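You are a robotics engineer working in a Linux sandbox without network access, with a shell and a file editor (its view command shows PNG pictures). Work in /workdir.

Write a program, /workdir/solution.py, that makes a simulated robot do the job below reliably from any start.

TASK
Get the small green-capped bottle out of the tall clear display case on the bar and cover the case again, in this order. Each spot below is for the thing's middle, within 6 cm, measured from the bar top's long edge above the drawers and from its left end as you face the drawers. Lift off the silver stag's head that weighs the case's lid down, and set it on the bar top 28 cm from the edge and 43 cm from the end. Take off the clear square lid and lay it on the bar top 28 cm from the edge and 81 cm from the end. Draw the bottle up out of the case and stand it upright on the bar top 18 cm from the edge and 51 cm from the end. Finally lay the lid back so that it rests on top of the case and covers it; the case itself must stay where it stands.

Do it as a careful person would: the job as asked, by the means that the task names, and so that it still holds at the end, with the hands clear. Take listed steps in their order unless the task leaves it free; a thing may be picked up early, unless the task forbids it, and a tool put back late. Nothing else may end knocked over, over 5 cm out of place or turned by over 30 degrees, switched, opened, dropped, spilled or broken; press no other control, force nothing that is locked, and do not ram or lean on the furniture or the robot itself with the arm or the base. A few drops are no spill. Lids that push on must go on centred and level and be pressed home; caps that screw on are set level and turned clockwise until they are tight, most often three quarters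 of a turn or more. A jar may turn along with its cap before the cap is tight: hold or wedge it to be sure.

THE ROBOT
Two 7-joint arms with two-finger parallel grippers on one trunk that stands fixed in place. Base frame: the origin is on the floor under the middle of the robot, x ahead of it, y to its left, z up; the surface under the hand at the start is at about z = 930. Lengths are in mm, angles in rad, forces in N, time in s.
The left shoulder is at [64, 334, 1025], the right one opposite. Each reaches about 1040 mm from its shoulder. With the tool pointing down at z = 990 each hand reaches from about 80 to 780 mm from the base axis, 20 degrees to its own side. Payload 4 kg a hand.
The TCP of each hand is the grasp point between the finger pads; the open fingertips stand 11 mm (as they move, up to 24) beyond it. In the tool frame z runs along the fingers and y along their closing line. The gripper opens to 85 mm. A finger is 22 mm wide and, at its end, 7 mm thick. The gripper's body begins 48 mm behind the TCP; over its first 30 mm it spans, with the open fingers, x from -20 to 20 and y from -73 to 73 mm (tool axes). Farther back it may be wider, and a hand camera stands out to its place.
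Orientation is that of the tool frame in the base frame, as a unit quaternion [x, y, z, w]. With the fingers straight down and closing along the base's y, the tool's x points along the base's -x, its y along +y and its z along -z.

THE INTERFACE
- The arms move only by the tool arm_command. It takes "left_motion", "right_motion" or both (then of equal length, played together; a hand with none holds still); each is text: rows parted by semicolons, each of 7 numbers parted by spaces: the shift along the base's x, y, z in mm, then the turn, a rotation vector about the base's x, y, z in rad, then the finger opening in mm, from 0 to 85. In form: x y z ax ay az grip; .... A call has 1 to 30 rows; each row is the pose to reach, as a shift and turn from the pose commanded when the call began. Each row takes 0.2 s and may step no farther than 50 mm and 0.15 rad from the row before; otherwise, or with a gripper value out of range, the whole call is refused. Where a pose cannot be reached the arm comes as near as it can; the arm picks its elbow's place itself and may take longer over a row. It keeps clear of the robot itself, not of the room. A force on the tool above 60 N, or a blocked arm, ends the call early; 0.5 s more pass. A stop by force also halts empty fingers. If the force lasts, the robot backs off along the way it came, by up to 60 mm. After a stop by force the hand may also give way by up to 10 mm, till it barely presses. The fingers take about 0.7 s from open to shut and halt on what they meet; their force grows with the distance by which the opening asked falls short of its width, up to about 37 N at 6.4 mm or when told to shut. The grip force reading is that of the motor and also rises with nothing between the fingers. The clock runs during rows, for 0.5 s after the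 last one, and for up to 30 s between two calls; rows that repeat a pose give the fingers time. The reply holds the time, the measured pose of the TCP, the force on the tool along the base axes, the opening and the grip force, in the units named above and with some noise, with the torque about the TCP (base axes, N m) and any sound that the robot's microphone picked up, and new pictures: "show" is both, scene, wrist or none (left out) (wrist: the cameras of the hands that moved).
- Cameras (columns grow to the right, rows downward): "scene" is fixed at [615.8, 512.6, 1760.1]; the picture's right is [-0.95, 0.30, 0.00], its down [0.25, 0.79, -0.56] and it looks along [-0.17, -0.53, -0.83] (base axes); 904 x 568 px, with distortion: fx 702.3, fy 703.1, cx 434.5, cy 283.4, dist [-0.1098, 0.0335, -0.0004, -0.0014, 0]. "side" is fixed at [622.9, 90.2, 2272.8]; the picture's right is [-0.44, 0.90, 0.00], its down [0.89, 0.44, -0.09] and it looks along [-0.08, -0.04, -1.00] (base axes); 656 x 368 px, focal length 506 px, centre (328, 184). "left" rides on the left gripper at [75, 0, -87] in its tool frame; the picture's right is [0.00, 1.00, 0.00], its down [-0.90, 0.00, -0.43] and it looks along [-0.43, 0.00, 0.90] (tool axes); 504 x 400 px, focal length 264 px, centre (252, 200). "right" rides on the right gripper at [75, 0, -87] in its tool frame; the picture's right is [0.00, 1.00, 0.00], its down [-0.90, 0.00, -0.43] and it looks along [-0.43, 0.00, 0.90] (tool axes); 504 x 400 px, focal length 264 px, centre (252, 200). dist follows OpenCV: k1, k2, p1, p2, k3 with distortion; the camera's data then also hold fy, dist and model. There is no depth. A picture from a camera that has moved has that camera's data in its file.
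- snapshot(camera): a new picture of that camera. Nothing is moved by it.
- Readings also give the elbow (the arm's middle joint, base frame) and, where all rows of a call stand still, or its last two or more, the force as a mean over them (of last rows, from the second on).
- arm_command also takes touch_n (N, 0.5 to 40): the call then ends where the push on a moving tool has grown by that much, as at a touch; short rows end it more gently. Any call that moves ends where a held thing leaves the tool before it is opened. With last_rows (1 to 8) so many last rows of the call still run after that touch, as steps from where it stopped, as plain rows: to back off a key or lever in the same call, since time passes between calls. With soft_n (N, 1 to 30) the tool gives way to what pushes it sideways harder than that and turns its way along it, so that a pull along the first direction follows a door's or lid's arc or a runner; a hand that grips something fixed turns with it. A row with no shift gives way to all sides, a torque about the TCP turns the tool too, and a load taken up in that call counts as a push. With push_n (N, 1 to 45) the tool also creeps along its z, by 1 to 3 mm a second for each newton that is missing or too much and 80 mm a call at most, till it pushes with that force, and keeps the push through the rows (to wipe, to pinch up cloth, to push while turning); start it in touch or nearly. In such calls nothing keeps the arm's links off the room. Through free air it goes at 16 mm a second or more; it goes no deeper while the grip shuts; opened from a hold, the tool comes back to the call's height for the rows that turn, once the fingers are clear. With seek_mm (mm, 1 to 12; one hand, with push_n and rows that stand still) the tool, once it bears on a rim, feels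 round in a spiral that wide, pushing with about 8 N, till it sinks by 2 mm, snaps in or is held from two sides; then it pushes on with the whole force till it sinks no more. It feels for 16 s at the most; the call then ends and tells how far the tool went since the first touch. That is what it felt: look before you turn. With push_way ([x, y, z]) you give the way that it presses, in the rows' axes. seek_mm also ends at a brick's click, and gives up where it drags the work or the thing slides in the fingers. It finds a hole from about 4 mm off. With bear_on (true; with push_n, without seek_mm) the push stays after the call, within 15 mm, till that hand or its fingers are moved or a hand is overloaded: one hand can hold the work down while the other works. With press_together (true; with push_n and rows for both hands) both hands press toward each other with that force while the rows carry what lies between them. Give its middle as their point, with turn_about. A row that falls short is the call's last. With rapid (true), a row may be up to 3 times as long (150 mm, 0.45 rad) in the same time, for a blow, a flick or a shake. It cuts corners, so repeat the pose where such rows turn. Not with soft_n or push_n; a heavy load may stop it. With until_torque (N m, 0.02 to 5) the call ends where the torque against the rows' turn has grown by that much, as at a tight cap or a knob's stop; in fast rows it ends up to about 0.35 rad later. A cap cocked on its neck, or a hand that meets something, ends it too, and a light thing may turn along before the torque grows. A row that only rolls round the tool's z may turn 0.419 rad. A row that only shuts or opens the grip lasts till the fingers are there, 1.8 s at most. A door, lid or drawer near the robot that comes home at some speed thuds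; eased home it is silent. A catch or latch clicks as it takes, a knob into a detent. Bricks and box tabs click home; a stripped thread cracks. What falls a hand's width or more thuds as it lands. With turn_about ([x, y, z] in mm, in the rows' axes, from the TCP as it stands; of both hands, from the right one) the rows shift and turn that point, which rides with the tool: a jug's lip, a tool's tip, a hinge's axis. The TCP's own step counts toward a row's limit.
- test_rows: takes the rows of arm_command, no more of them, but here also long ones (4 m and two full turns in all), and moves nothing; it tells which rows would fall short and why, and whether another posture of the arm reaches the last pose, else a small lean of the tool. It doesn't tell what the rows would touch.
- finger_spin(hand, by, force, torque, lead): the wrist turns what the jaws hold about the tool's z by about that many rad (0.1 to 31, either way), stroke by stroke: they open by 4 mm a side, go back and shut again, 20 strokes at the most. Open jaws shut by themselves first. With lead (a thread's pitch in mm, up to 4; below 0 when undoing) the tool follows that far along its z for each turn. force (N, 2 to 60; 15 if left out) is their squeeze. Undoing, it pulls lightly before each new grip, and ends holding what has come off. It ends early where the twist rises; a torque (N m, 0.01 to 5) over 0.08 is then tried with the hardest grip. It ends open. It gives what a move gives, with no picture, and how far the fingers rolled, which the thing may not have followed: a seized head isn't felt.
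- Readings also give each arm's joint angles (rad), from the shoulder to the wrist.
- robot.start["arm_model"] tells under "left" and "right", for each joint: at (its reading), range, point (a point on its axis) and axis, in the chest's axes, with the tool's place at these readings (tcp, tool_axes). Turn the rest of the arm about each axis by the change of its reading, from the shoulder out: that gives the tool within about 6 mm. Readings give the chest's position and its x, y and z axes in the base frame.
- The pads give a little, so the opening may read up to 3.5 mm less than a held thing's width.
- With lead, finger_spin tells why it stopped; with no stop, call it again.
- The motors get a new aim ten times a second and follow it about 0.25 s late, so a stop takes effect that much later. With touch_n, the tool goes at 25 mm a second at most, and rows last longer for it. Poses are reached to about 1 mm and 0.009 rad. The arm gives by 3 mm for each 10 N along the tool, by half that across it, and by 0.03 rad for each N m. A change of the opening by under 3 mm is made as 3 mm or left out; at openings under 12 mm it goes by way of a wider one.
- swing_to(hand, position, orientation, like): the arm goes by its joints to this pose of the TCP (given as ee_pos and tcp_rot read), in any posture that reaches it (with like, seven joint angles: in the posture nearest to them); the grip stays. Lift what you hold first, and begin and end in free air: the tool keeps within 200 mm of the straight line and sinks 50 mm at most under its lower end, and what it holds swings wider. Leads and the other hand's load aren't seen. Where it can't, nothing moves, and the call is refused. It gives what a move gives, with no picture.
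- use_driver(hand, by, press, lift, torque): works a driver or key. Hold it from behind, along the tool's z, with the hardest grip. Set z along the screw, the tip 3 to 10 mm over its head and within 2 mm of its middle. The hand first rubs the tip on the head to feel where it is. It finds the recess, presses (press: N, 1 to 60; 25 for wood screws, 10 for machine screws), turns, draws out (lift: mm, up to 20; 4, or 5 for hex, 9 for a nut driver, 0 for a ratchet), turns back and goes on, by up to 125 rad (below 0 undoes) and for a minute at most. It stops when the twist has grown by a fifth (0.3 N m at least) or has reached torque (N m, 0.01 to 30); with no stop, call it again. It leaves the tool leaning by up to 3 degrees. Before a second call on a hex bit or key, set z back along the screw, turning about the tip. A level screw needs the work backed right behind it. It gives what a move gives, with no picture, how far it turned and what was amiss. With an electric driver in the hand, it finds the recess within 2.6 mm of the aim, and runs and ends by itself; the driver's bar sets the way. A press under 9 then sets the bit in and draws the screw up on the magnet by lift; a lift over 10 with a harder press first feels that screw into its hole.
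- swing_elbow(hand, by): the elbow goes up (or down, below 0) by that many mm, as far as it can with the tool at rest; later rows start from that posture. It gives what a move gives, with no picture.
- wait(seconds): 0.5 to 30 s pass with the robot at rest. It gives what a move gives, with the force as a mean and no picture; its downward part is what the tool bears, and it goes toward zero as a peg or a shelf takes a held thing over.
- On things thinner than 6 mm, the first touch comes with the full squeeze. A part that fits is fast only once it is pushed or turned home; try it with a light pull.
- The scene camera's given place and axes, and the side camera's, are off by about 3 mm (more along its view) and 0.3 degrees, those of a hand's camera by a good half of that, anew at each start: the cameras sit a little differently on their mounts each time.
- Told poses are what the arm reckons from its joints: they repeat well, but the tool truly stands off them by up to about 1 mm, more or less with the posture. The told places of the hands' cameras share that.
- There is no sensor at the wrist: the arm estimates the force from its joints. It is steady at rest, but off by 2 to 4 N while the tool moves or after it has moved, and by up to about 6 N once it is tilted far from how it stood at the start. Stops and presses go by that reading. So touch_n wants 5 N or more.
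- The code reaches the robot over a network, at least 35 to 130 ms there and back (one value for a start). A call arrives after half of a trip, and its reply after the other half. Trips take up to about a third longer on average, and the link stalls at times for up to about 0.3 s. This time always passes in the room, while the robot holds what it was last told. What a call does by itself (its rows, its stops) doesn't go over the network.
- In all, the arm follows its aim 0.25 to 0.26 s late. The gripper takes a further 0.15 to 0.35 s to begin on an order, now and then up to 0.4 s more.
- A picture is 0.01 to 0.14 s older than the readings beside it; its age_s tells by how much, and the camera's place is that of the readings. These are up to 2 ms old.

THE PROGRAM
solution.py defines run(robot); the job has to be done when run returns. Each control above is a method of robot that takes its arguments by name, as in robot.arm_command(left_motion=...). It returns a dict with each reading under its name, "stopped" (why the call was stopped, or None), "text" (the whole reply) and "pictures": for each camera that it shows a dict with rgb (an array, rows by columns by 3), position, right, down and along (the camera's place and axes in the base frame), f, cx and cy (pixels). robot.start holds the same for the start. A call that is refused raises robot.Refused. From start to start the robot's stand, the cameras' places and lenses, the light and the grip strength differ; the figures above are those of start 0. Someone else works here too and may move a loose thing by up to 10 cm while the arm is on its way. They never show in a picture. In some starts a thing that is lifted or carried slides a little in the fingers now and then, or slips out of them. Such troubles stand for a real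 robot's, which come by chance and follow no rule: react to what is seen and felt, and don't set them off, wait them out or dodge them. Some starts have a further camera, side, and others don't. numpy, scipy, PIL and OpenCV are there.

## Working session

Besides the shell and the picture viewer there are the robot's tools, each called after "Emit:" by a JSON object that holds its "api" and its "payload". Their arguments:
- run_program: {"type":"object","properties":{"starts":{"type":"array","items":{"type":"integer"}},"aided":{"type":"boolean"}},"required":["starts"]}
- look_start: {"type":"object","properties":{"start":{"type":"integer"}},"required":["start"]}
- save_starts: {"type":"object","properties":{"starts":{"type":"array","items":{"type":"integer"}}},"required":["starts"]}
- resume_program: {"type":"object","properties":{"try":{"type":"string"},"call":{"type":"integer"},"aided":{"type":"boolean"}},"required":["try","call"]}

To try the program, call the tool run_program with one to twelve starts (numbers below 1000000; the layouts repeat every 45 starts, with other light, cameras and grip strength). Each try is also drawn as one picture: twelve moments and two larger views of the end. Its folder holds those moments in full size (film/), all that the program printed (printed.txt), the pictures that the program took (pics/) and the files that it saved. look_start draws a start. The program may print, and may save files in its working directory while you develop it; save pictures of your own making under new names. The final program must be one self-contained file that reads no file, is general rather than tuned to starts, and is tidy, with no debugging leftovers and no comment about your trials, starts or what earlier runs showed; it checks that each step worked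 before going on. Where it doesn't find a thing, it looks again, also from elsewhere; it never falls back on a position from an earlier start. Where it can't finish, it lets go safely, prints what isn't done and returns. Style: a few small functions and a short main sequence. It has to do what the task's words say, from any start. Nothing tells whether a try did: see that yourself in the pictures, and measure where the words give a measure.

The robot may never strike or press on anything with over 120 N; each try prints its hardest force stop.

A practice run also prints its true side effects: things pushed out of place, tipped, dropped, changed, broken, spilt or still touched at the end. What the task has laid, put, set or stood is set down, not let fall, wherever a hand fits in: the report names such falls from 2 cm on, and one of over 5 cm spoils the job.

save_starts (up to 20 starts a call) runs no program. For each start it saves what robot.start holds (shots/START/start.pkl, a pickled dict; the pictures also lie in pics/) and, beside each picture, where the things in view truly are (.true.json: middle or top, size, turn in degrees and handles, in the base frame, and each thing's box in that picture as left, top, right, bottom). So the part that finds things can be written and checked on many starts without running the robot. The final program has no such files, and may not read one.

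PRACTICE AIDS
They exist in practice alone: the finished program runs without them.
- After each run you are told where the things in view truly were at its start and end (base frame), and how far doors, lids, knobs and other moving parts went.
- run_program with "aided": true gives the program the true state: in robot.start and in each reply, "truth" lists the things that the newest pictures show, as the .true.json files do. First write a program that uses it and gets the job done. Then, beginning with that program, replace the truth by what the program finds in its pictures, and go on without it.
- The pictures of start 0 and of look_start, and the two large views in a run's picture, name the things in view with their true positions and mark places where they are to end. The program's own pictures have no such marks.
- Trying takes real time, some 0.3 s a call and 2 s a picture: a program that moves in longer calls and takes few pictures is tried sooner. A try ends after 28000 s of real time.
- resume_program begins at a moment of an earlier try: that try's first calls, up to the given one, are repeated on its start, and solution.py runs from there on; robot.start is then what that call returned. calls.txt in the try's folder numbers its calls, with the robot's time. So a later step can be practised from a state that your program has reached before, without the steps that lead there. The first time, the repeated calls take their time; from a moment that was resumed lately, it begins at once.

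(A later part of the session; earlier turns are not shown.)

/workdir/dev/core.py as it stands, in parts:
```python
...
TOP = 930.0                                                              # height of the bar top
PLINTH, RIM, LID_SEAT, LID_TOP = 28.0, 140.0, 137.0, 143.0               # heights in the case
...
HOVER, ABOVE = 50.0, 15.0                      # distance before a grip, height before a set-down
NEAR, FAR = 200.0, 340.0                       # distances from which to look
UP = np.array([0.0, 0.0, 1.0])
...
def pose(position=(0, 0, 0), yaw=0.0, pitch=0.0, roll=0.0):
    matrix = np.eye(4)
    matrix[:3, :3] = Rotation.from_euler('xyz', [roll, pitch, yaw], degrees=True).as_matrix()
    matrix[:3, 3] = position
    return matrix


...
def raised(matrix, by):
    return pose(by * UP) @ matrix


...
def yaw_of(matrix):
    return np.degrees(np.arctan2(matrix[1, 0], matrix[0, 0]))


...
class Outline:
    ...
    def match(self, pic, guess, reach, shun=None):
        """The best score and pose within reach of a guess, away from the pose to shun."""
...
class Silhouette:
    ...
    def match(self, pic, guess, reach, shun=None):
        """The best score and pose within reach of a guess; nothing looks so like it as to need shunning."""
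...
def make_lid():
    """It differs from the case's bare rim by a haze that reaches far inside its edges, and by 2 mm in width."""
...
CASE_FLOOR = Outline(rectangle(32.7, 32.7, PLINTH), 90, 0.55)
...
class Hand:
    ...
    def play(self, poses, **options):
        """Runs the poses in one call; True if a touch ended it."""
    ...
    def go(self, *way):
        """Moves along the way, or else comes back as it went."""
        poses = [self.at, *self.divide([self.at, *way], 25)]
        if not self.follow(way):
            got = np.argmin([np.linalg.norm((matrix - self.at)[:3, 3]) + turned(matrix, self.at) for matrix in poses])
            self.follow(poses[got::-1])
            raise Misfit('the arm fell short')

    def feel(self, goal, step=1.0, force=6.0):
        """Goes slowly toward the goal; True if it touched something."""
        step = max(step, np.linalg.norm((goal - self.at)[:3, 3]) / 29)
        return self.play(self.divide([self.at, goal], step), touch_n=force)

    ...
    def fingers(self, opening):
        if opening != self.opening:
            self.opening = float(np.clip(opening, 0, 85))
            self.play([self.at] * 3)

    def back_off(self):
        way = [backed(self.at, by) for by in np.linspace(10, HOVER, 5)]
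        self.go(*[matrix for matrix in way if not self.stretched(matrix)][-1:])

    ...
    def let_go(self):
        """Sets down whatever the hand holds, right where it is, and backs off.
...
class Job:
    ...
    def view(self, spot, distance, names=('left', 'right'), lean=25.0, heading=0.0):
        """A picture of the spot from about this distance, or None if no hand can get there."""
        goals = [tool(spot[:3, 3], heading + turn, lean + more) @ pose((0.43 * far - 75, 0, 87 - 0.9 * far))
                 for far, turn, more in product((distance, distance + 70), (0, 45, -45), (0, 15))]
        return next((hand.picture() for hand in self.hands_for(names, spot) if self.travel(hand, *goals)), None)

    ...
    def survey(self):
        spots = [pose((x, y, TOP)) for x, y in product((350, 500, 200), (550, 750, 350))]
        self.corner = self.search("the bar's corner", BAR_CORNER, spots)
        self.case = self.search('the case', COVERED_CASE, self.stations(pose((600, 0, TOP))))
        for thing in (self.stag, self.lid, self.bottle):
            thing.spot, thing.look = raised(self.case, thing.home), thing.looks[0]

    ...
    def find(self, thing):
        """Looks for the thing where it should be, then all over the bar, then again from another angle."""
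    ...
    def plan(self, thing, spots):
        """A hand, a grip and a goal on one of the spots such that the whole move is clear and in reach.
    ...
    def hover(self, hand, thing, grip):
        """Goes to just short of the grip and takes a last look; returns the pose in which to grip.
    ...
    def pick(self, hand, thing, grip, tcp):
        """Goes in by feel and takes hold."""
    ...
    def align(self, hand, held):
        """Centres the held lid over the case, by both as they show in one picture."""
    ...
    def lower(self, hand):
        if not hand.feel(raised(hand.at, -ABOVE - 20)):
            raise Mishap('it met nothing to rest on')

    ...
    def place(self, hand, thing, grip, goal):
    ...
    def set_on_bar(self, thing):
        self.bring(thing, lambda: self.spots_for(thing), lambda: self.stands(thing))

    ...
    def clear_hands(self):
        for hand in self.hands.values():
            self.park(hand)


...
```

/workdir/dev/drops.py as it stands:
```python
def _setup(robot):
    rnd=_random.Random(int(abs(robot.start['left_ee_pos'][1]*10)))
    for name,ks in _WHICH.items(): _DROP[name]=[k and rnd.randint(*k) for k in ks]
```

Emit:
{"api": "run_program", "payload": {"starts": [13001,24112,35223,46334,57445,168556,279667,380778,491889,502990,613004,724117]}}

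```text
start 13001: the program ran to its end; ended at 207 s after 127 calls; force stops 0; side effects: none; picture: runs/068_start13001/film.png
truly, at the start (base frame, mm): stag head pourer middle [652.0, -1.0, 1099.0], turned 0.0 degrees; bar top top [747.0, 0.0, 930.0], turned -90.0 degrees; display case lid middle [650.0, 0.0, 1070.0], turned 0.0 degrees; clear display case middle [650.0, 0.0, 1000.0], turned 0.0 degrees
truly, at the end (base frame, mm): stag head pourer middle [650.0, 181.0, 956.0], turned -2.0 degrees; bar top top [747.0, 0.0, 930.0], turned -90.0 degrees; display case lid middle [652.0, 3.0, 1070.0], turned -1.0 degrees; green-capped bottle middle [551.0, 101.0, 976.0], turned -90.0 degrees; clear display case middle [652.0, 2.0, 1000.0], turned 0.0 degrees; green bottle cap middle [551.0, 101.0, 1023.0], turned -90.0 degrees
truly, parts that move: top left bar cupboard drawer slides from 0 (shut) to 455 (open) mm: 0 at the start, 0 to 0 on the way, 0 at the end; second left bar cupboard drawer slides from 0 (shut) to 455 (open) mm: 0 at the start, 0 to 0 on the way, 0 at the end; atomiser button slides from 0 (shut) to 4 (open) mm: -0 at the start, -0 to -0 on the way, -0 at the end

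start 24112: the program ran to its end; ended at 206 s after 145 calls; force stops 0; side effects: none; picture: runs/068_start24112/film.png
truly, at the start (base frame, mm): stag head pourer middle [552.0, -1.0, 1099.0], turned 0.0 degrees; bar top top [647.0, 0.0, 930.0], turned -90.0 degrees; display case lid middle [550.0, 0.0, 1070.0], turned 0.0 degrees; clear display case middle [550.0, 0.0, 1000.0], turned 0.0 degrees
truly, at the end (base frame, mm): stag head pourer middle [554.0, 185.0, 956.0], turned -1.0 degrees; bar top top [647.0, 0.0, 930.0], turned -90.0 degrees; display case lid middle [550.0, 1.0, 1070.0], turned 0.0 degrees; green-capped bottle middle [453.0, 102.0, 976.0], turned -90.0 degrees; clear display case middle [550.0, 0.0, 1000.0], turned 0.0 degrees; green bottle cap middle [453.0, 102.0, 1023.0], turned -90.0 degrees
stag's head: it slipped out of the fingers

start 35223: the program ran to its end; ended at 210 s after 141 calls; force stops 0; side effects: none; picture: runs/068_start35223/film.png
truly, at the start (base frame, mm): stag head pourer middle [552.0, -1.0, 1099.0], turned 0.0 degrees; bar top top [647.0, 0.0, 930.0], turned -90.0 degrees; display case lid middle [550.0, 0.0, 1070.0], turned 0.0 degrees; clear display case middle [550.0, 0.0, 1000.0], turned 0.0 degrees
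truly, at the end (base frame, mm): stag head pourer middle [553.0, 183.0, 956.0], turned 0.0 degrees; bar top top [647.0, 0.0, 930.0], turned -90.0 degrees; display case lid middle [550.0, 1.0, 1070.0], turned 1.0 degrees; green-capped bottle middle [451.0, 104.0, 976.0], turned -90.0 degrees; clear display case middle [550.0, 2.0, 1000.0], turned 0.0 degrees; green bottle cap middle [451.0, 104.0, 1023.0], turned -90.0 degrees; hip flask cap middle [772.0, -443.0, 1022.0], turned -102.0 degrees; round hip flask middle [772.0, -443.0, 977.0], turned -102.0 degrees
truly, parts that move: gift box lid turns from 0 (shut) to 170 (open) degrees: -0 at the start, -0 to -0 on the way, -0 at the end
lid: it is not where it was

start 46334: the program ran to its end; ended at 213 s after 129 calls; force stops 0; side effects: none; picture: runs/068_start46334/film.png
truly, at the start (base frame, mm): stag head pourer middle [652.0, -1.0, 1099.0], turned 0.0 degrees; bar top top [747.0, 0.0, 930.0], turned -90.0 degrees; display case lid middle [650.0, 0.0, 1070.0], turned 0.0 degrees; clear display case middle [650.0, 0.0, 1000.0], turned 0.0 degrees
truly, at the end (base frame, mm): stag head pourer middle [649.0, 178.0, 956.0], turned -1.0 degrees; bar top top [747.0, 0.0, 930.0], turned -90.0 degrees; display case lid middle [646.0, -1.0, 1072.0], turned 4.0 degrees; green-capped bottle middle [550.0, 101.0, 976.0], turned -90.0 degrees; clear display case middle [651.0, 0.0, 1000.0], turned 3.0 degrees; green bottle cap middle [550.0, 101.0, 1023.0], turned -90.0 degrees
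truly, parts that move: top left bar cupboard drawer slides from 0 (shut) to 455 (open) mm: 0 at the start, 0 to 0 on the way, 0 at the end; second left bar cupboard drawer slides from 0 (shut) to 455 (open) mm: 0 at the start, 0 to 0 on the way, 0 at the end; atomiser button slides from 0 (shut) to 4 (open) mm: -0 at the start, -0 to -0 on the way, -0 at the end; gift box lid turns from 0 (shut) to 170 (open) degrees: -0 at the start, -0 to -0 on the way, -0 at the end

start 57445: the program ran to its end; ended at 232 s after 148 calls; force stops 0; side effects: none; picture: runs/068_start57445/film.png
truly, at the start (base frame, mm): stag head pourer middle [652.0, 49.0, 1099.0], turned 0.0 degrees; bar top top [748.0, 50.0, 930.0], turned -90.0 degrees; display case lid middle [650.0, 50.0, 1070.0], turned 0.0 degrees; clear display case middle [650.0, 50.0, 1000.0], turned 0.0 degrees
truly, at the end (base frame, mm): stag head pourer middle [650.0, 229.0, 956.0], turned -1.0 degrees; bar top top [748.0, 50.0, 930.0], turned -90.0 degrees; display case lid middle [650.0, 50.0, 1070.0], turned -1.0 degrees; green-capped bottle middle [551.0, 152.0, 976.0], turned -90.0 degrees; clear display case middle [650.0, 49.0, 1000.0], turned 0.0 degrees; green bottle cap middle [551.0, 152.0, 1023.0], turned -90.0 degrees
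truly, parts that move: top left bar cupboard drawer slides from 0 (shut) to 455 (open) mm: 0 at the start, 0 to 0 on the way, 0 at the end; second left bar cupboard drawer slides from 0 (shut) to 455 (open) mm: 0 at the start, 0 to 0 on the way, 0 at the end; atomiser button slides from 0 (shut) to 4 (open) mm: -0 at the start, -0 to -0 on the way, -0 at the end
lid: the fingers did not get hold of it

start 168556: the program ran to its end; ended at 186 s after 128 calls; force stops 0; side effects: none; picture: runs/068_start168556/film.png
truly, at the start (base frame, mm): stag head pourer middle [602.0, -1.0, 1099.0], turned 0.0 degrees; bar top top [697.0, 0.0, 930.0], turned -90.0 degrees; display case lid middle [600.0, 0.0, 1070.0], turned 0.0 degrees; clear display case middle [600.0, 0.0, 1000.0], turned 0.0 degrees
truly, at the end (base frame, mm): stag head pourer middle [598.0, 178.0, 956.0], turned 0.0 degrees; bar top top [697.0, 0.0, 930.0], turned -90.0 degrees; display case lid middle [600.0, 0.0, 1070.0], turned 1.0 degrees; green-capped bottle middle [500.0, 101.0, 976.0], turned -90.0 degrees; clear display case middle [600.0, 0.0, 1000.0], turned 0.0 degrees; green bottle cap middle [500.0, 101.0, 1023.0], turned -90.0 degrees
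truly, parts that move: top left bar cupboard drawer slides from 0 (shut) to 455 (open) mm: 0 at the start, 0 to 0 on the way, 0 at the end; right bar cupboard drawer slides from 0 (shut) to 455 (open) mm: 0 at the start, 0 to 0 on the way, 0 at the end; second left bar cupboard drawer slides from 0 (shut) to 455 (open) mm: 0 at the start, 0 to 0 on the way, 0 at the end; gift box lid turns from 0 (shut) to 170 (open) degrees: -0 at the start, -0 to -0 on the way, -0 at the end

start 279667: the program ran to its end; ended at 192 s after 140 calls; force stops 0; side effects: none; picture: runs/068_start279667/film.png
truly, at the start (base frame, mm): stag head pourer middle [552.0, -1.0, 1099.0], turned 0.0 degrees; bar top top [647.0, 0.0, 930.0], turned -90.0 degrees; display case lid middle [550.0, 0.0, 1070.0], turned 0.0 degrees; clear display case middle [550.0, 0.0, 1000.0], turned 0.0 degrees
truly, at the end (base frame, mm): stag head pourer middle [549.0, 185.0, 956.0], turned -3.0 degrees; bar top top [647.0, 0.0, 930.0], turned -90.0 degrees; display case lid middle [550.0, 0.0, 1070.0], turned 0.0 degrees; green-capped bottle middle [450.0, 103.0, 976.0], turned -90.0 degrees; clear display case middle [550.0, 0.0, 1000.0], turned 0.0 degrees; green bottle cap middle [450.0, 103.0, 1023.0], turned -90.0 degrees; hip flask cap middle [772.0, -443.0, 1022.0], turned -102.0 degrees; round hip flask middle [772.0, -443.0, 977.0], turned -102.0 degrees
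truly, parts that move: gift box lid turns from 0 (shut) to 170 (open) degrees: -0 at the start, -0 to -0 on the way, -0 at the end
lid: it is not where it was

start 380778: the program ran to its end; ended at 188 s after 140 calls; force stops 0; side effects: none; picture: runs/068_start380778/film.png
truly, at the start (base frame, mm): stag head pourer middle [552.0, -1.0, 1099.0], turned 0.0 degrees; bar top top [647.0, 0.0, 930.0], turned -90.0 degrees; display case lid middle [550.0, 0.0, 1070.0], turned 0.0 degrees; clear display case middle [550.0, 0.0, 1000.0], turned 0.0 degrees
truly, at the end (base frame, mm): stag head pourer middle [551.0, 179.0, 956.0], turned 2.0 degrees; bar top top [647.0, 0.0, 930.0], turned -90.0 degrees; display case lid middle [550.0, 0.0, 1070.0], turned 0.0 degrees; green-capped bottle middle [450.0, 102.0, 976.0], turned -90.0 degrees; clear display case middle [550.0, 0.0, 1000.0], turned 0.0 degrees; green bottle cap middle [450.0, 102.0, 1023.0], turned -90.0 degrees; hip flask cap middle [772.0, -443.0, 1022.0], turned -102.0 degrees; round hip flask middle [772.0, -443.0, 977.0], turned -102.0 degrees
truly, parts that move: atomiser button slides from 0 (shut) to 4 (open) mm: -0 at the start, -0 to -0 on the way, -0 at the end; gift box lid turns from 0 (shut) to 170 (open) degrees: -0 at the start, -0 to -0 on the way, -0 at the end
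lid: it is not where it was

start 491889: the program ran to its end; ended at 259 s after 187 calls; force stops 0; side effects: none; picture: runs/068_start491889/film.png
truly, at the start (base frame, mm): stag head pourer middle [602.0, -51.0, 1099.0], turned 0.0 degrees; bar top top [697.0, -50.0, 930.0], turned -90.0 degrees; display case lid middle [600.0, -50.0, 1070.0], turned 0.0 degrees; clear display case middle [600.0, -50.0, 1000.0], turned 0.0 degrees
truly, at the end (base frame, mm): stag head pourer middle [600.0, 126.0, 956.0], turned 2.0 degrees; bar top top [697.0, -50.0, 930.0], turned -90.0 degrees; display case lid middle [601.0, -62.0, 1070.0], turned -1.0 degrees; green-capped bottle middle [499.0, 51.0, 976.0], turned -110.0 degrees; clear display case middle [602.0, -62.0, 1000.0], turned -1.0 degrees; green bottle cap middle [499.0, 51.0, 1023.0], turned -110.0 degrees
truly, parts that move: right bar cupboard drawer slides from 0 (shut) to 455 (open) mm: 0 at the start, 0 to 0 on the way, 0 at the end; top left bar cupboard drawer slides from 0 (shut) to 455 (open) mm: 0 at the start, 0 to 0 on the way, 0 at the end; second left bar cupboard drawer slides from 0 (shut) to 455 (open) mm: 0 at the start, 0 to 0 on the way, 0 at the end; gift box lid turns from 0 (shut) to 170 (open) degrees: -0 at the start, -0 to -0 on the way, -0 at the end
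bottle: it slipped out of the fingers
lid: it slipped out of the fingers

start 502990: the program ran to its end; ended at 203 s after 129 calls; force stops 0; side effects: none; picture: runs/068_start502990/film.png
truly, at the start (base frame, mm): stag head pourer middle [652.0, 49.0, 1099.0], turned 0.0 degrees; bar top top [748.0, 50.0, 930.0], turned -90.0 degrees; display case lid middle [650.0, 50.0, 1070.0], turned 0.0 degrees; clear display case middle [650.0, 50.0, 1000.0], turned 0.0 degrees
truly, at the end (base frame, mm): stag head pourer middle [654.0, 233.0, 956.0], turned 3.0 degrees; bar top top [748.0, 50.0, 930.0], turned -90.0 degrees; display case lid middle [650.0, 48.0, 1070.0], turned 1.0 degrees; green-capped bottle middle [550.0, 150.0, 976.0], turned -90.0 degrees; clear display case middle [650.0, 49.0, 1000.0], turned 1.0 degrees; green bottle cap middle [550.0, 150.0, 1023.0], turned -90.0 degrees
truly, parts that move: top left bar cupboard drawer slides from 0 (shut) to 455 (open) mm: 0 at the start, 0 to 0 on the way, 0 at the end; second left bar cupboard drawer slides from 0 (shut) to 455 (open) mm: 0 at the start, 0 to 0 on the way, 0 at the end; atomiser button slides from 0 (shut) to 4 (open) mm: -0 at the start, -0 to -0 on the way, -0 at the end; gift box lid turns from 0 (shut) to 170 (open) degrees: -0 at the start, -0 to -0 on the way, -0 at the end

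start 613004: the program ran to its end; ended at 278 s after 184 calls; force stops 0; side effects: none; picture: runs/068_start613004/film.png
truly, at the start (base frame, mm): stag head pourer middle [652.0, -1.0, 1099.0], turned 0.0 degrees; bar top top [747.0, 0.0, 930.0], turned -90.0 degrees; display case lid middle [650.0, 0.0, 1070.0], turned 0.0 degrees; clear display case middle [650.0, 0.0, 1000.0], turned 0.0 degrees
truly, at the end (base frame, mm): stag head pourer middle [650.0, 185.0, 956.0], turned 171.0 degrees; bar top top [747.0, 0.0, 930.0], turned -90.0 degrees; display case lid middle [652.0, 1.0, 1070.0], turned 0.0 degrees; green-capped bottle middle [551.0, 103.0, 976.0], turned -90.0 degrees; clear display case middle [651.0, 1.0, 1000.0], turned 1.0 degrees; green bottle cap middle [551.0, 103.0, 1023.0], turned -90.0 degrees
truly, parts that move: top left bar cupboard drawer slides from 0 (shut) to 455 (open) mm: 0 at the start, 0 to 0 on the way, 0 at the end; second left bar cupboard drawer slides from 0 (shut) to 455 (open) mm: 0 at the start, 0 to 0 on the way, 0 at the end; gift box lid turns from 0 (shut) to 170 (open) degrees: -0 at the start, -0 to -0 on the way, -0 at the end
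stag's head: it slipped out of the fingers
lid: it slipped out of the fingers

start 724117: the program ran to its end; ended at 182 s after 124 calls; force stops 0; side effects: none; picture: runs/068_start724117/film.png
truly, at the start (base frame, mm): stag head pourer middle [602.0, -51.0, 1099.0], turned 0.0 degrees; bar top top [697.0, -50.0, 930.0], turned -90.0 degrees; display case lid middle [600.0, -50.0, 1070.0], turned 0.0 degrees; clear display case middle [600.0, -50.0, 1000.0], turned 0.0 degrees
truly, at the end (base frame, mm): stag head pourer middle [604.0, 134.0, 956.0], turned 1.0 degrees; bar top top [697.0, -50.0, 930.0], turned -90.0 degrees; display case lid middle [600.0, -50.0, 1070.0], turned 0.0 degrees; green-capped bottle middle [502.0, 50.0, 976.0], turned -90.0 degrees; clear display case middle [600.0, -50.0, 1000.0], turned 0.0 degrees; green bottle cap middle [502.0, 50.0, 1023.0], turned -90.0 degrees
truly, parts that move: second left bar cupboard drawer slides from 0 (shut) to 455 (open) mm: 0 at the start, 0 to 0 on the way, 0 at the end; gift box lid turns from 0 (shut) to 170 (open) degrees: -0 at the start, -0 to -0 on the way, -0 at the end
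```

View /workdir/runs/068_start46334/film.png

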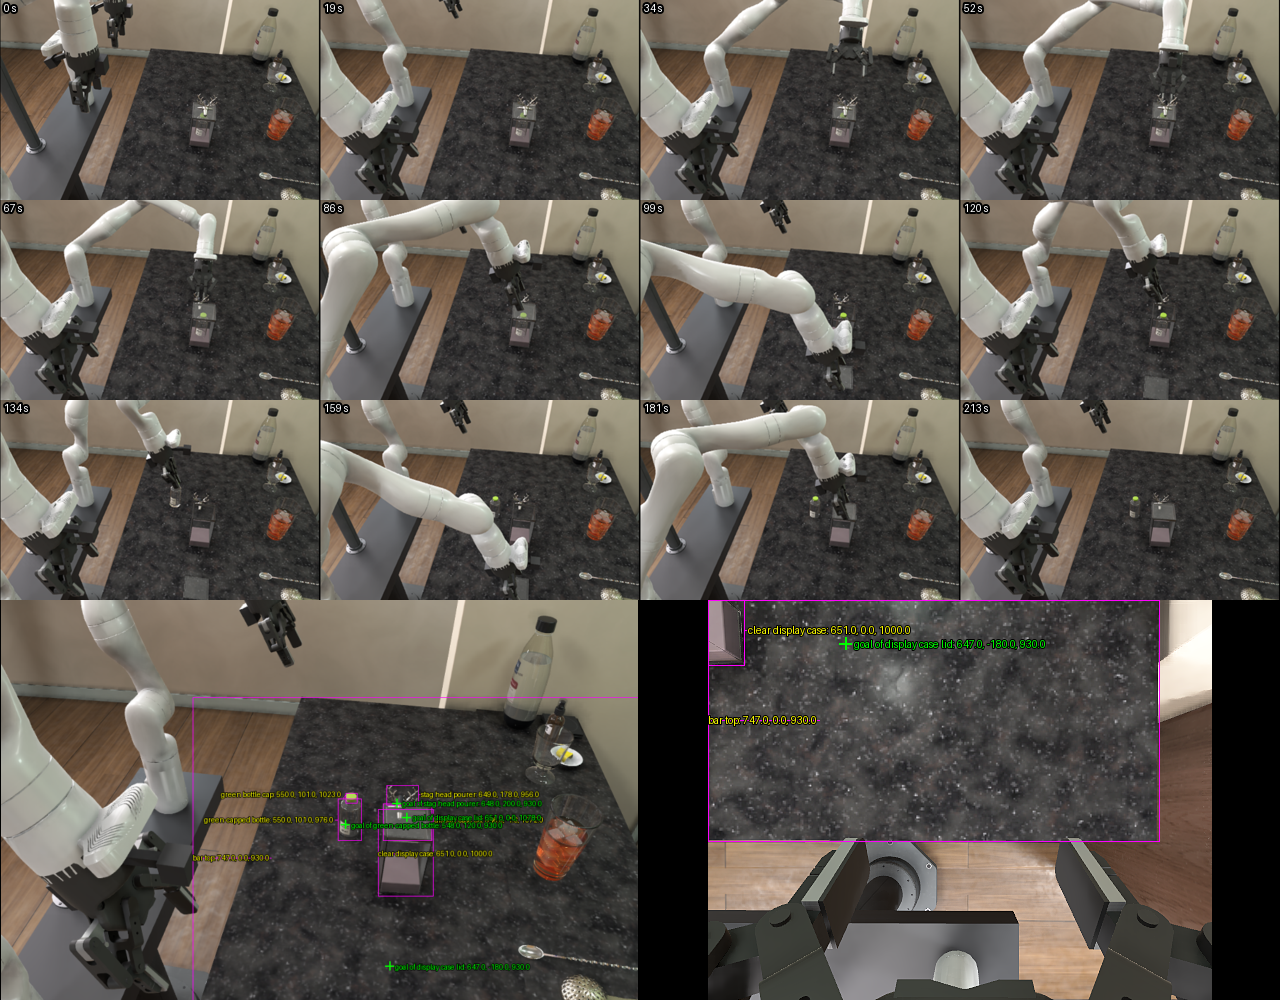

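```bash
cd /workdir/runs/068_start46334; ls . pics film; cut -c1-220 calls.txt | grep -v test_rows | tail -45
```

```text
.:
calls.txt
film
film.png
pics
printed.txt
solution.py

film:
00_0s.png
01_19s.png
02_34s.png
03_52s.png
04_67s.png
05_86s.png
06_99s.png
07_120s.png
08_134s.png
09_159s.png
10_181s.png
11_213s.png

pics:
000_left.json
000_left.png
000_right.json
000_right.png
000_scene.json
000_scene.png
000_side.json
000_side.png
011_left.json
011_left.png
015_left.json
015_left.png
019_left.json
019_left.png
022_left.json
022_left.png
026_left.json
026_left.png
032_left.json
032_left.png
054_left.json
054_left.png
060_right.json
060_right.png
065_right.json
065_right.png
082_right.json
082_right.png
088_left.json
088_left.png
094_left.json
094_left.png
112_left.json
112_left.png
118_right.json
118_right.png
122_right.json
122_right.png
135_right.json
135_right.png
137_right.json
137_right.png
139_right.json
139_right.png
148_right.json
148_right.png
154_left.json
154_left.png
76 121.0 s snapshot
77 121.9 s arm_command
78 124.7 s arm_command
79 126.2 s arm_command
80 127.8 s arm_command
81 129.5 s arm_command
82 131.3 s arm_command
83 134.0 s arm_command
84 136.8 s arm_command
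85 140.9 s arm_command
86 142.7 s arm_command
87 143.7 s arm_command
89 145.1 s arm_command
90 147.0 s arm_command
91 147.1 s snapshot
93 150.1 s arm_command
95 152.9 s arm_command
96 153.2 s snapshot
99 155.1 s arm_command
100 155.2 s snapshot
101 156.1 s arm_command
102 158.9 s arm_command
103 162.6 s arm_command
104 163.4 s arm_command
105 165.0 s arm_command
106 166.7 s arm_command
107 168.4 s arm_command
108 170.2 s arm_command
109 172.7 s arm_command
110 173.7 s arm_command
111 173.9 s snapshot
112 175.2 s arm_command
113 175.3 s snapshot
114 176.6 s arm_command
115 176.7 s snapshot
116 181.1 s arm_command
117 198.4 s arm_command
118 200.4 s arm_command
119 201.5 s arm_command
121 202.9 s arm_command
122 203.0 s snapshot
124 206.6 s arm_command
126 209.3 s arm_command
127 209.4 s snapshot
129 212.9 s arm_command
```

```bash
cd /workdir/runs/068_start46334/pics; python - <<'EOF'
import cv2, numpy as np
ims=[]
for n in ['135_right','137_right','139_right','148_right']:
    im=cv2.imread(n+'.png'); ims.append(im)
big=np.vstack([np.hstack(ims[:2]),np.hstack(ims[2:])])
cv2.imwrite('/workdir/dev/v_46334.png',big)
im=ims[3][120:280,172:332]
cv2.imwrite('/workdir/dev/v_46334b.png',cv2.resize(im,None,fx=5,fy=5,interpolation=cv2.INTER_CUBIC))
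EOF
cat 148_right.json; cat /workdir/dev/mk.sh; ls /workdir/dev
```

```text
{"position": [652.6, -1.5, 1273.6], "right": [0.002, -1.0, -0.0011], "down": [-0.9999, -0.002, 0.0128], "along": [-0.0128, 0.001, -0.9999], "f": 264.0, "cx": 252.0, "cy": 200.0, "age_s": 0.053}#!/bin/sh
# usage: mk.sh [which-dict]
cd /workdir
if [ -n "$1" ]; then (cat dev/core.py dev/trace.py dev/drops.py; echo "_WHICH=$1"; echo "$2") > solution.py; else cat dev/core.py dev/trace.py > solution.py; fi
python -c "import ast;ast.parse(open('solution.py').read())"
aim.pkl
aim.py
carve.py
chk.py
chk2.py
core.py
core_v1.py
core_v2.py
core_v3.py
core_v4.py
core_v5.py
core_v6.py
core_v7.py
cov.py
cover.py
covreal.py
crop.py
drop.py
drops.py
ev1.py
ev2.py
ev3.py
ev4.py
ev5.pkl
ev5.py
exercise.py
fit2.pkl
fit2.py
fitstag.py
kin.py
lib.py
lib2.py
lib3.py
lib4.py
mk.sh
offc.py
ov.py
pics.py
probe.py
probe_wrist.py
probe_wrist2.py
prof.py
rect.py
rel.py
room.py
rubtest.py
seats.py
seektest.py
stag.py
stagmodel.pkl
t1.py
t2.py
t3.py
t4.py
t5.py
t6.py
t7.py
t8.py
t9.py
tipped.py
trace.py
tri.py
v_46334.png
v_46334b.png
views.py
vision.py
```

View /workdir/dev/v_46334.png

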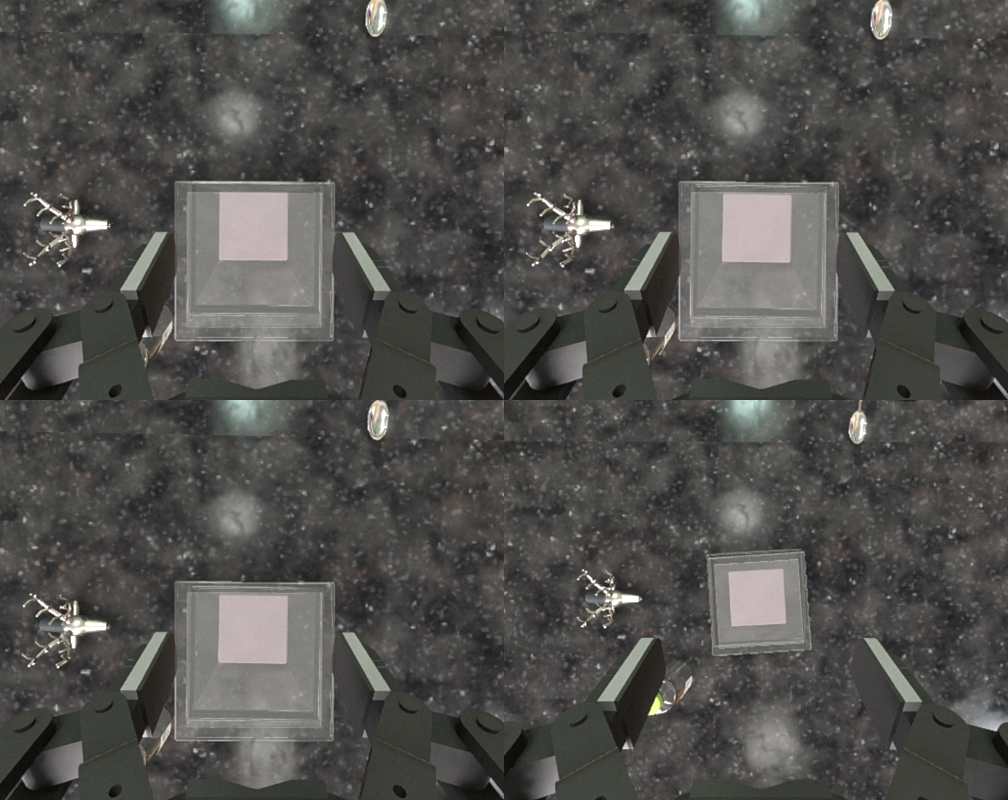

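View /workdir/dev/v_46334b.png

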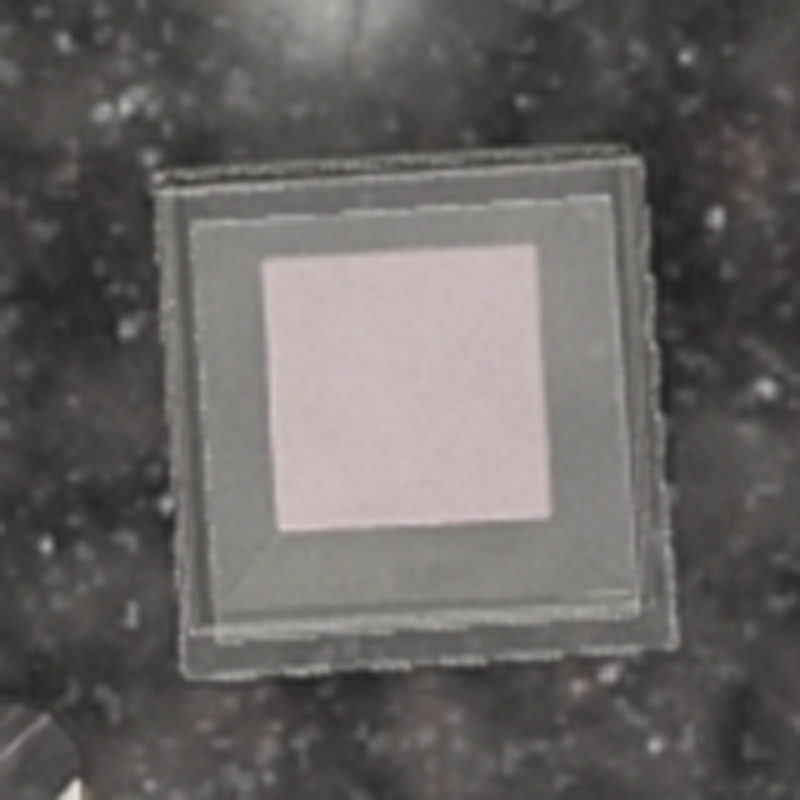

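```bash
cd /workdir; cat dev/trace.py; cat dev/seats.py | head -60; cat > dev/c46334.py <<'EOF'
import sys, json, numpy as np, cv2
sys.path.insert(0,'/workdir/dev')
import core as S
def load(p):
    d=json.load(open(p+'.json')); d['rgb']=cv2.imread(p+'.png')[:,:,::-1].copy()
    for k in ('position','right','down','along'): d[k]=np.array(d[k],float)
    return d
if __name__=='__main__':
    D='/workdir/runs/068_start46334/pics/'
    lid=S.make_lid()
    case=S.pose((650,0,930))
    for n in ['026_left','060_right','065_right','088_left','135_right','137_right','139_right','148_right']:
        pic=load(D+n)
        sc,at=S.CASE_FLOOR.match(pic,case,30)
        print(n,'cam',pic['position'],'case',round(sc,2),at[:2,3].round(1),round(S.yaw_of(at),1))
        if n>='135':
            for dz in ([0,2,3,6] if n=='148_right' else range(6,24,2)):
                s2,l=lid.looks[0].match(pic,S.raised(at,137+dz),20)
                print('    lid dz',dz,round(s2,3),l[:2,3].round(1),round(S.yaw_of(l),1))
EOF
python dev/c46334.py
```

```text
# ======== dev tracing (not part of the final program)
import pickle as _pickle, time as _time, traceback as _tb, random as _random
np.set_printoptions(precision=1, suppress=True, linewidth=200)
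_NAMES={"stag's head":'stag head pourer','lid':'display case lid','bottle':'green-capped bottle','case':'clear display case'}
_S=dict(truth={},t=0,stack=[],data=[],log=[],calls=0,tests=0)
_DROP={}
def _log(*a): _S['log'].append('%6.1f '%_S['t']+' '.join(str(x) for x in a))
def _tr(n):
    t=_S['truth'].get(_NAMES[n]); return '%s y%.0f t%.0f'%(np.array(t['centre']),t['yaw'],t['tilt']) if t else '-'
class _Robot:
    def __init__(s,r): s.r=r; s.start=r.start; s.Refused=r.Refused
    def __getattr__(s,name):
        def call(**kw):
            _S['calls']+=1; _S['tests']+=name=='test_rows'
            t0=_S['t']
            try: rep=getattr(s.r,name)(**kw)
            except s.r.Refused as e: _log('REFUSED',name,e); raise
            if 'time' in rep: _S['t']=rep['time']
            for t in rep.get('truth',[]):
                if 'centre' in t: _S['truth'][t['name']]=t
            if name=='snapshot':
                _S['data'].append(dict(label='/'.join(_S['stack']),pic=rep['pictures'][kw['camera']],truth=dict(_S['truth']),t=_S['t'],hand=kw['camera']))
                _log('   pic',len(_S['data'])-1,'call',_S['calls'])
            if name=='test_rows' and 'fall short' in rep['text']: _log('   test:',rep['text'][:170].replace('\n',' '))
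            if name=='arm_command':
                h='left' if 'left_motion' in kw else 'right'
                q=np.array(rep[h+'_joint angles']); n=kw[h+'_motion'].count(';')+1; dq=np.abs(q-_S.get(h,q)).max(); _S[h]=q
                if dq>0.25+0.22*n or q[3]<0.25: print('  JOINTS t=%.0f'%_S['t'],h,'rows',n,'dq %.2f q4 %.2f'%(dq,q[3]),'/'.join(_S['stack']))
                _log('   %s'%h[0],np.array(rep[h+'_ee_pos']),'f',np.array(rep[h+'_ft_force']),'w %.1f gf %.1f'%(rep[h+'_grip_width'],rep[h+'_grip_force']),(rep['stopped'] or '')[:60],*[l[:120] for l in rep['text'].split('\n') if 'heard' in l or 'reach' in l], '| '+_tr(_S['held']) if _S.get('held') else '')
            return rep
        return call
def _wrap(name):
    f=getattr(Job,name)
    def g(self,*a,**k):
        th=[x for x in a if isinstance(x,Thing)]; tag=name+(' '+th[0].name if th else '')
        if name!='notice': _S['stack'].append(tag); _log(tag)
        if name=='hover': _S['held']=th[0].name
        if name=='find': _S['held']=None
        if name=='place': _S['first']=th[0].name; _S['grip']=a[2]
        try: r=f(self,*a,**k)
        except Exception as e: _log('!!',tag,repr(e)); raise
        finally:
            if name!='notice': _S['stack'].pop()
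        if name=='notice': _log('  notice',th[0].name,r,th[0].spot[:3,3],'y%.1f'%yaw_of(th[0].spot),'look',th[0].looks.index(th[0].look),'| true',_tr(th[0].name))
        if name=='find' and th[0].fallen: print('  found',th[0].name,'look',th[0].looks.index(th[0].look),_tr(th[0].name))
        if name=='plan': _log('  ->',r[0].name,'grip',th[0].grips.index(r[1]),r[0].numbers(th[0].at@r[1].tcp),'to',r[0].numbers(r[2]@r[1].tcp),'goal tilt %.0f'%np.degrees(np.arccos(min(1,r[2][2,2]))))
        if name in('survey','align','covered'): _log('  ',name,r,'case',self.case[:2,3],'y%.1f'%yaw_of(self.case),'| true',_tr('case'),'lid',_tr('lid'),'corner',self.corner[:2,3])
        return r
    setattr(Job,name,g)
for _n in ('survey','find','notice','plan','hover','pick','place','align','covered'): _wrap(_n)
def _wrapm(cls):
    f=cls.match
    def g(self,pic,guess,reach,*a):
        t=_time.process_time(); s,p=f(self,pic,guess,reach,*a)
        if s>self.enough-0.08 and (reach!=15 or 'align' not in _S['stack']): _log('     match n%d r%d z%d rest z%.0f -> %.2f %s y%.1f (%.1fs)'%(len(self.marks),reach,guess[2,3],self.rest[2,3],s,p[:2,3],yaw_of(p),_time.process_time()-t))
        return s,p
    cls.match=g
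_wrapm(Outline); _wrapm(Silhouette)
_go=Hand.go
def _dropping_go(self,*way):
    name=_S.pop('first',None)
    k=_DROP[name].pop(0) if name and _DROP.get(name) else 0
    if k and self.holding:
        poses=self.divide([self.at,*way],25); k=min(k,len(poses)-2); key=self.name+'_motion'; w=min(85,self.width+4)
        rows=self.rows(poses[:k+3])[key].split('; ')
        rows=[' '.join(x.split()[:6]+['%.1f'%w]) if i>=k-2 else x for i,x in enumerate(rows)]
        self.holding=None; self.opening=w; self.reply=self.robot.arm_command(**{key:'; '.join(rows)})
        raise Mishap('DEV DROP at row %d'%k)
    return _go(self,*way)
Hand.go=_dropping_go
_run=run
def _setup(robot): pass
def run(robot):
    _setup(robot)
    try: _run(_Robot(robot))
    except Exception: print(_tb.format_exc()[-330:])
    print('t=%.0f calls %d tests %d pics %d'%(_S['t'],_S['calls'],_S['tests'],len(_S['data'])))
    open('log.txt','w').write('\n'.join(_S['log'])+'\n'); _pickle.dump(_S['data'],open('data.pkl','wb'))
import re,glob,sys,numpy as np
num=lambda s:[float(x) for x in s.split()]
rows=[]
for f in sorted(glob.glob('runs/*/log.txt')):
    if int(f.split('/')[1][:3])<int(sys.argv[1]): continue
    L=open(f).read().split('\n'); out=[]
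    for i,l in enumerate(L):
        m=re.search(r'align None case \[(.*?)\] y(\S+) \| true \[(.*?)\]',l)
        if m and i+1<len(L):
            n=re.search(r'([lr]) \[(.*?)\] f .*\| \[(.*?)\] y(\S+) t(\S+)',L[i+1])
            if n:
                c=np.array(num(m.group(3))); lid=np.array(num(n.group(3))); est=np.array(num(m.group(1)))
                rows.append((*(lid-c)[:2],lid[2],len(out)))
                out.append('%s(%d,%d)z%d'%(n.group(1),*(lid-c)[:2],lid[2]-1070))
    if out and (len(out)>1 or len(sys.argv)>2): print(f.split('/')[1],' '.join(out))
R=np.array(rows); first=R[R[:,3]==0]
print(len(first),'first tries; sunk',(first[:,2]<=1071).sum(),'mean off',first[:,:2].mean(0),'sd',first[:,:2].std(0))
026_left cam [ 649.1   98.9 1280.8] case 0.74 [651.5   1.9] -0.3
060_right cam [6.4960e+02 1.0000e+00 1.2727e+03] case 0.82 [651.2  -1.3] 0.0
065_right cam [ 660.8   -2.4 1237.3] case 0.81 [650.7  -2.3] -0.3
088_left cam [ 6.5080e+02 -5.0000e-01  1.2538e+03] case 0.99 [648.2   0.7] -0.2
135_right cam [6.7770e+02 2.0000e-01 1.2121e+03] case 0.88 [650.9  -2.2] 0.0
    lid dz 6 0.729 [649.9   1.3] -0.4
    lid dz 8 0.702 [650.3   1.7] -0.7
    lid dz 10 0.682 [650.4  -3.5] -0.1
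    lid dz 12 0.673 [649.4  -3.5] 0.1
    lid dz 14 0.694 [649.8  -1.6] -0.4
    lid dz 16 0.824 [648.3  -1.2] -0.2
    lid dz 18 0.844 [649.1  -1.5] -0.4
    lid dz 20 0.807 [649.5  -1.5] 0.1
    lid dz 22 0.678 [648.6   0. ] 0.5
137_right cam [ 679.5   -0.  1211.7] case 0.87 [651.3  -1.9] -0.3
    lid dz 6 0.748 [651.3   1. ] -0.0
    lid dz 8 0.682 [651.8  -4.2] -0.1
    lid dz 10 0.688 [650.4  -4.1] 0.5
    lid dz 12 0.679 [651.4  -3.7] 0.3
    lid dz 14 0.742 [649.6  -1.9] 0.4
    lid dz 16 0.829 [650.   -1.9] 0.6
    lid dz 18 0.84 [650.5  -1.6] 0.1
    lid dz 20 0.776 [651.1  -1.9] 0.5
    lid dz 22 0.672 [ 6.501e+02 -3.000e-01] 0.4
139_right cam [6.8050e+02 2.0000e-01 1.2112e+03] case 0.85 [651.4  -2.2] -0.3
    lid dz 6 0.74 [651.8   1.1] -0.1
    lid dz 8 0.696 [652.7  -4. ] 0.3
    lid dz 10 0.684 [651.5  -3.7] 0.1
    lid dz 12 0.672 [652.4  -3.5] 0.5
    lid dz 14 0.784 [650.7  -1.8] 0.4
    lid dz 16 0.844 [651.2  -1.6] -0.2
    lid dz 18 0.832 [651.6  -1.6] 0.2
    lid dz 20 0.722 [652.   -1.7] 0.5
    lid dz 22 0.661 [ 6.51e+02 -2.00e-01] 0.4
148_right cam [ 652.6   -1.5 1273.6] case 0.85 [651.9  -2.1] 3.3
    lid dz 0 0.884 [651.6  -2.6] 4.3
    lid dz 2 0.895 [647.9  -3.2] 3.9
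    lid dz 3 0.907 [648.2  -3.3] 3.9
    lid dz 6 0.924 [648.2  -3.3] 4.4
```

```bash
cd /workdir; (cat dev/core.py; cat <<'EOF'

def run(robot):
    np.set_printoptions(precision=1, suppress=True, linewidth=200)
    h = Hand(robot, 'right'); h.opening = 64.0; h.holding = h.width
    def show(tag):
        r = robot.snapshot(camera='right')
        print(tag, 'tcp', h.at[:3, 3], 'w %.1f' % h.width, 'f', np.array(h.reply['right_ft_force']), h.reply.get('stopped'))
        for t in r.get('truth', []):
            if 'case' in t['name']: print('    ', t['name'], t['centre'], t['yaw'], t['tilt'])
    show('start')
    h.feel(raised(h.at, -ABOVE - 20)); show('lowered')
    h.play([h.at] * 3, push_n=5, seek_mm=2, push_way=[0, 0, -1]); print(h.reply['text'][:600]); show('sought')
    h.holding = None; h.fingers(85); show('opened')
    h.back_off(); show('backed')
EOF
) > solution.py
```

```text
(no output)
```

Emit:
{"api": "resume_program", "payload": {"try": "068_start46334", "call": 115, "aided": true}}

```text
start 46334: the program ran to its end; ended at 202 s after 9 calls; force stops 0; side effects: none; picture: runs/069_start46334/film.png
truly, at the start (base frame, mm): stag head pourer middle [652.0, -1.0, 1099.0], turned 0.0 degrees; bar top top [747.0, 0.0, 930.0], turned -90.0 degrees; display case lid middle [650.0, 0.0, 1070.0], turned 0.0 degrees; clear display case middle [650.0, 0.0, 1000.0], turned 0.0 degrees
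truly, at the end (base frame, mm): stag head pourer middle [649.0, 178.0, 956.0], turned -1.0 degrees; bar top top [747.0, 0.0, 930.0], turned -90.0 degrees; display case lid middle [652.0, 1.0, 1070.0], turned 0.0 degrees; green-capped bottle middle [550.0, 101.0, 976.0], turned -90.0 degrees; clear display case middle [652.0, 1.0, 1000.0], turned 1.0 degrees; green bottle cap middle [550.0, 101.0, 1023.0], turned -90.0 degrees; ice cube middle [931.0, 62.0, 1035.0], turned -52.0 degrees; mixing glass middle [931.0, 63.0, 1005.0], turned -90.0 degrees; julep strainer middle [979.0, -195.0, 941.0], turned -94.0 degrees; bar spoon middle [968.0, -136.0, 938.0], turned 174.0 degrees
truly, parts that move: top left bar cupboard drawer slides from 0 (shut) to 455 (open) mm: 0 at the start, 0 to 0 on the way, 0 at the end; second left bar cupboard drawer slides from 0 (shut) to 455 (open) mm: 0 at the start, 0 to 0 on the way, 0 at the end; atomiser button slides from 0 (shut) to 4 (open) mm: -0 at the start, -0 to -0 on the way, -0 at the end; right bar cupboard drawer slides from 0 (shut) to 455 (open) mm: 0 at the start, 0 to 0 on the way, 0 at the end; gift box lid turns from 0 (shut) to 170 (open) degrees: -0 at the start, -0 to -0 on the way, -0 at the end
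start tcp [ 649.8   -0.5 1100.2] w 74.1 f [ 2.7 -0.7  0.1] None
     display case lid [650.0, 0.0, 1085.0] 1.0 0
     clear display case [650.0, 0.0, 1000.0] 0.0 0
lowered tcp [ 650.8   -1.3 1087.5] w 74.1 f [ 1.2 -1.2 -0.1] stopped in row 15 (right hand): the force on the tool changed by as much as was asked; the commanded pose now lies on the row's line, as far along as the tool got
     display case lid [651.0, -1.0, 1072.0] 1.0 0
     clear display case [650.0, -1.0, 1000.0] 0.0 0
time: 198.0
left_ee_pos: [399.9, 340.0, 1189.8]
left_tcp_rot: [0.977, 0.001, 0.215, -0.003]
left_ft_force: [2.8, -0.6, -0.3]
left_mean force: [2.62, -0.55, -0.23]
left_wrist_torque: [0.18, 0.21, -0.05]
left_grip_width: 85.3
left_grip_force: 0.1
left_joint angles: [0.134, -0.251, 0.12, 1.7, 0.042, 1.257, -0.016]
left_elbow: [-41.9, 349.2, 1432.0]
right_ee_pos: [651.4, 0.5, 1084.7]
right_tcp_rot: [0.975, -0.001, 0.221, 0.0]
right_ft_force: [0.8, 1.1, 5.4]
right_mean force: [2.09, -0.71, 5.54]
right_wrist_torque: [-0.23, 0.31, 0.0]
right_grip_width: 74.1
right_grip_force: 38.6
right_joint angles:
sought tcp [ 651.4    0.5 1084.7] w 74.1 f [0.8 1.1 5.4] None
     display case lid [652.0, 1.0, 1070.0] 0.0 0
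     clear display case [652.0, 1.0, 1000.0] 1.0 0
opened tcp [ 651.3    0.7 1084.7] w 85.3 f [1.2 0.4 0.6] None
     display case lid [652.0, 1.0, 1070.0] 0.0 0
     clear display case [652.0, 1.0, 1000.0] 1.0 0
backed tcp [ 631.     0.2 1124.9] w 85.3 f [ 1.5 -2.2 -0.4] None
     display case lid [652.0, 1.0, 1070.0] 0.0 0
     clear display case [652.0, 1.0, 1000.0] 1.0 0
```

```bash
cd /workdir; cp dev/core.py solution.py; python dev/seats.py 30 | tail -15; cat > dev/askew.py <<'EOF'

# ======== dev: lay the lid askew on purpose and keep the check pictures with the truth
def run(robot):
    import pickle, random
    job = Job(robot); job.clear_hands(); job.survey()
    for t in (job.stag, job.lid, job.bottle): job.set_on_bar(t)
    rnd = random.Random(int(robot.start['left_ee_pos'][0] * 10)); data = []
    def seat(hand, held):
        job.align(hand, held)
        if off is not None:
            hand.go(pose(job.case[:3, 3] + (*off[:2], 0), off[2]) @ pose(-job.case[:3, 3]) @ hand.at)
            job.lower(hand)
        else:
            job.lower(hand)
            if (hand.at @ held)[2, 3] > TOP + LID_SEAT + 0.6:
                hand.play([hand.at] * 3, push_n=5, seek_mm=2, push_way=[0, 0, -1])
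    job.seat = seat
    seats = [pose(LID_SEAT * UP, turn) for turn in range(0, 360, 90)]
    for r in (2, 3, 4, 5, 6, 8, 3.5, 0, None):
        a = rnd.uniform(0, 6.28)
        off = None if r is None else (r * np.cos(a), r * np.sin(a), rnd.uniform(-2, 2) if r else rnd.choice((-5, 5)))
        try:
            job.find(job.lid)
            hand, grip, goal = job.plan(job.lid, [job.case @ s for s in seats])
            job.pick(hand, job.lid, grip, job.hover(hand, job.lid, grip))
            job.place(hand, job.lid, grip, goal)
        except Mishap as m:
            print('mishap', m); hand.let_go(); continue
        job.view(raised(job.lid.spot, 6), NEAR, job.lid.hands)
        rep = robot.snapshot(camera=hand.name)
        truth = {t['name']: t for t in rep['truth'] if 'centre' in t}
        data.append(dict(pic=rep['pictures'][hand.name], truth=truth, case=job.case, off=off))
    pickle.dump(data, open('askew.pkl', 'wb'))
EOF
cat dev/core.py dev/askew.py > solution.py
```

```text
030_start22 r(2,1)z2 r(1,2)z3 r(1,2)z3 r(1,1)z3
033_start29 r(1,0)z3 r(1,0)z0
035_start204 r(2,0)z3 r(1,1)z3 r(0,1)z2 r(1,0)z0
040_start200 r(1,0)z15 r(4,0)z9 r(2,3)z11 r(1,2)z11 r(2,0)z10 r(3,2)z9 r(2,-1)z11 r(2,0)z11
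040_start202 r(1,0)z15 r(1,0)z8 r(0,2)z9 r(-1,0)z9 r(0,-1)z11 r(2,2)z9 r(-2,-3)z13 r(0,0)z12
041_start200 r(-1,3)z15 r(0,2)z6 r(3,-1)z5 r(2,0)z5
041_start202 r(-1,-1)z15 r(1,-1)z5 r(0,1)z5 r(-1,3)z5
041_start22 r(1,2)z12 r(-1,0)z6 r(0,1)z5 r(2,2)z6
047_start41 r(1,0)z3 r(0,0)z2
25 first tries; sunk 11 mean off [0.32 0.44] sd [0.92606695 0.85229103]
```

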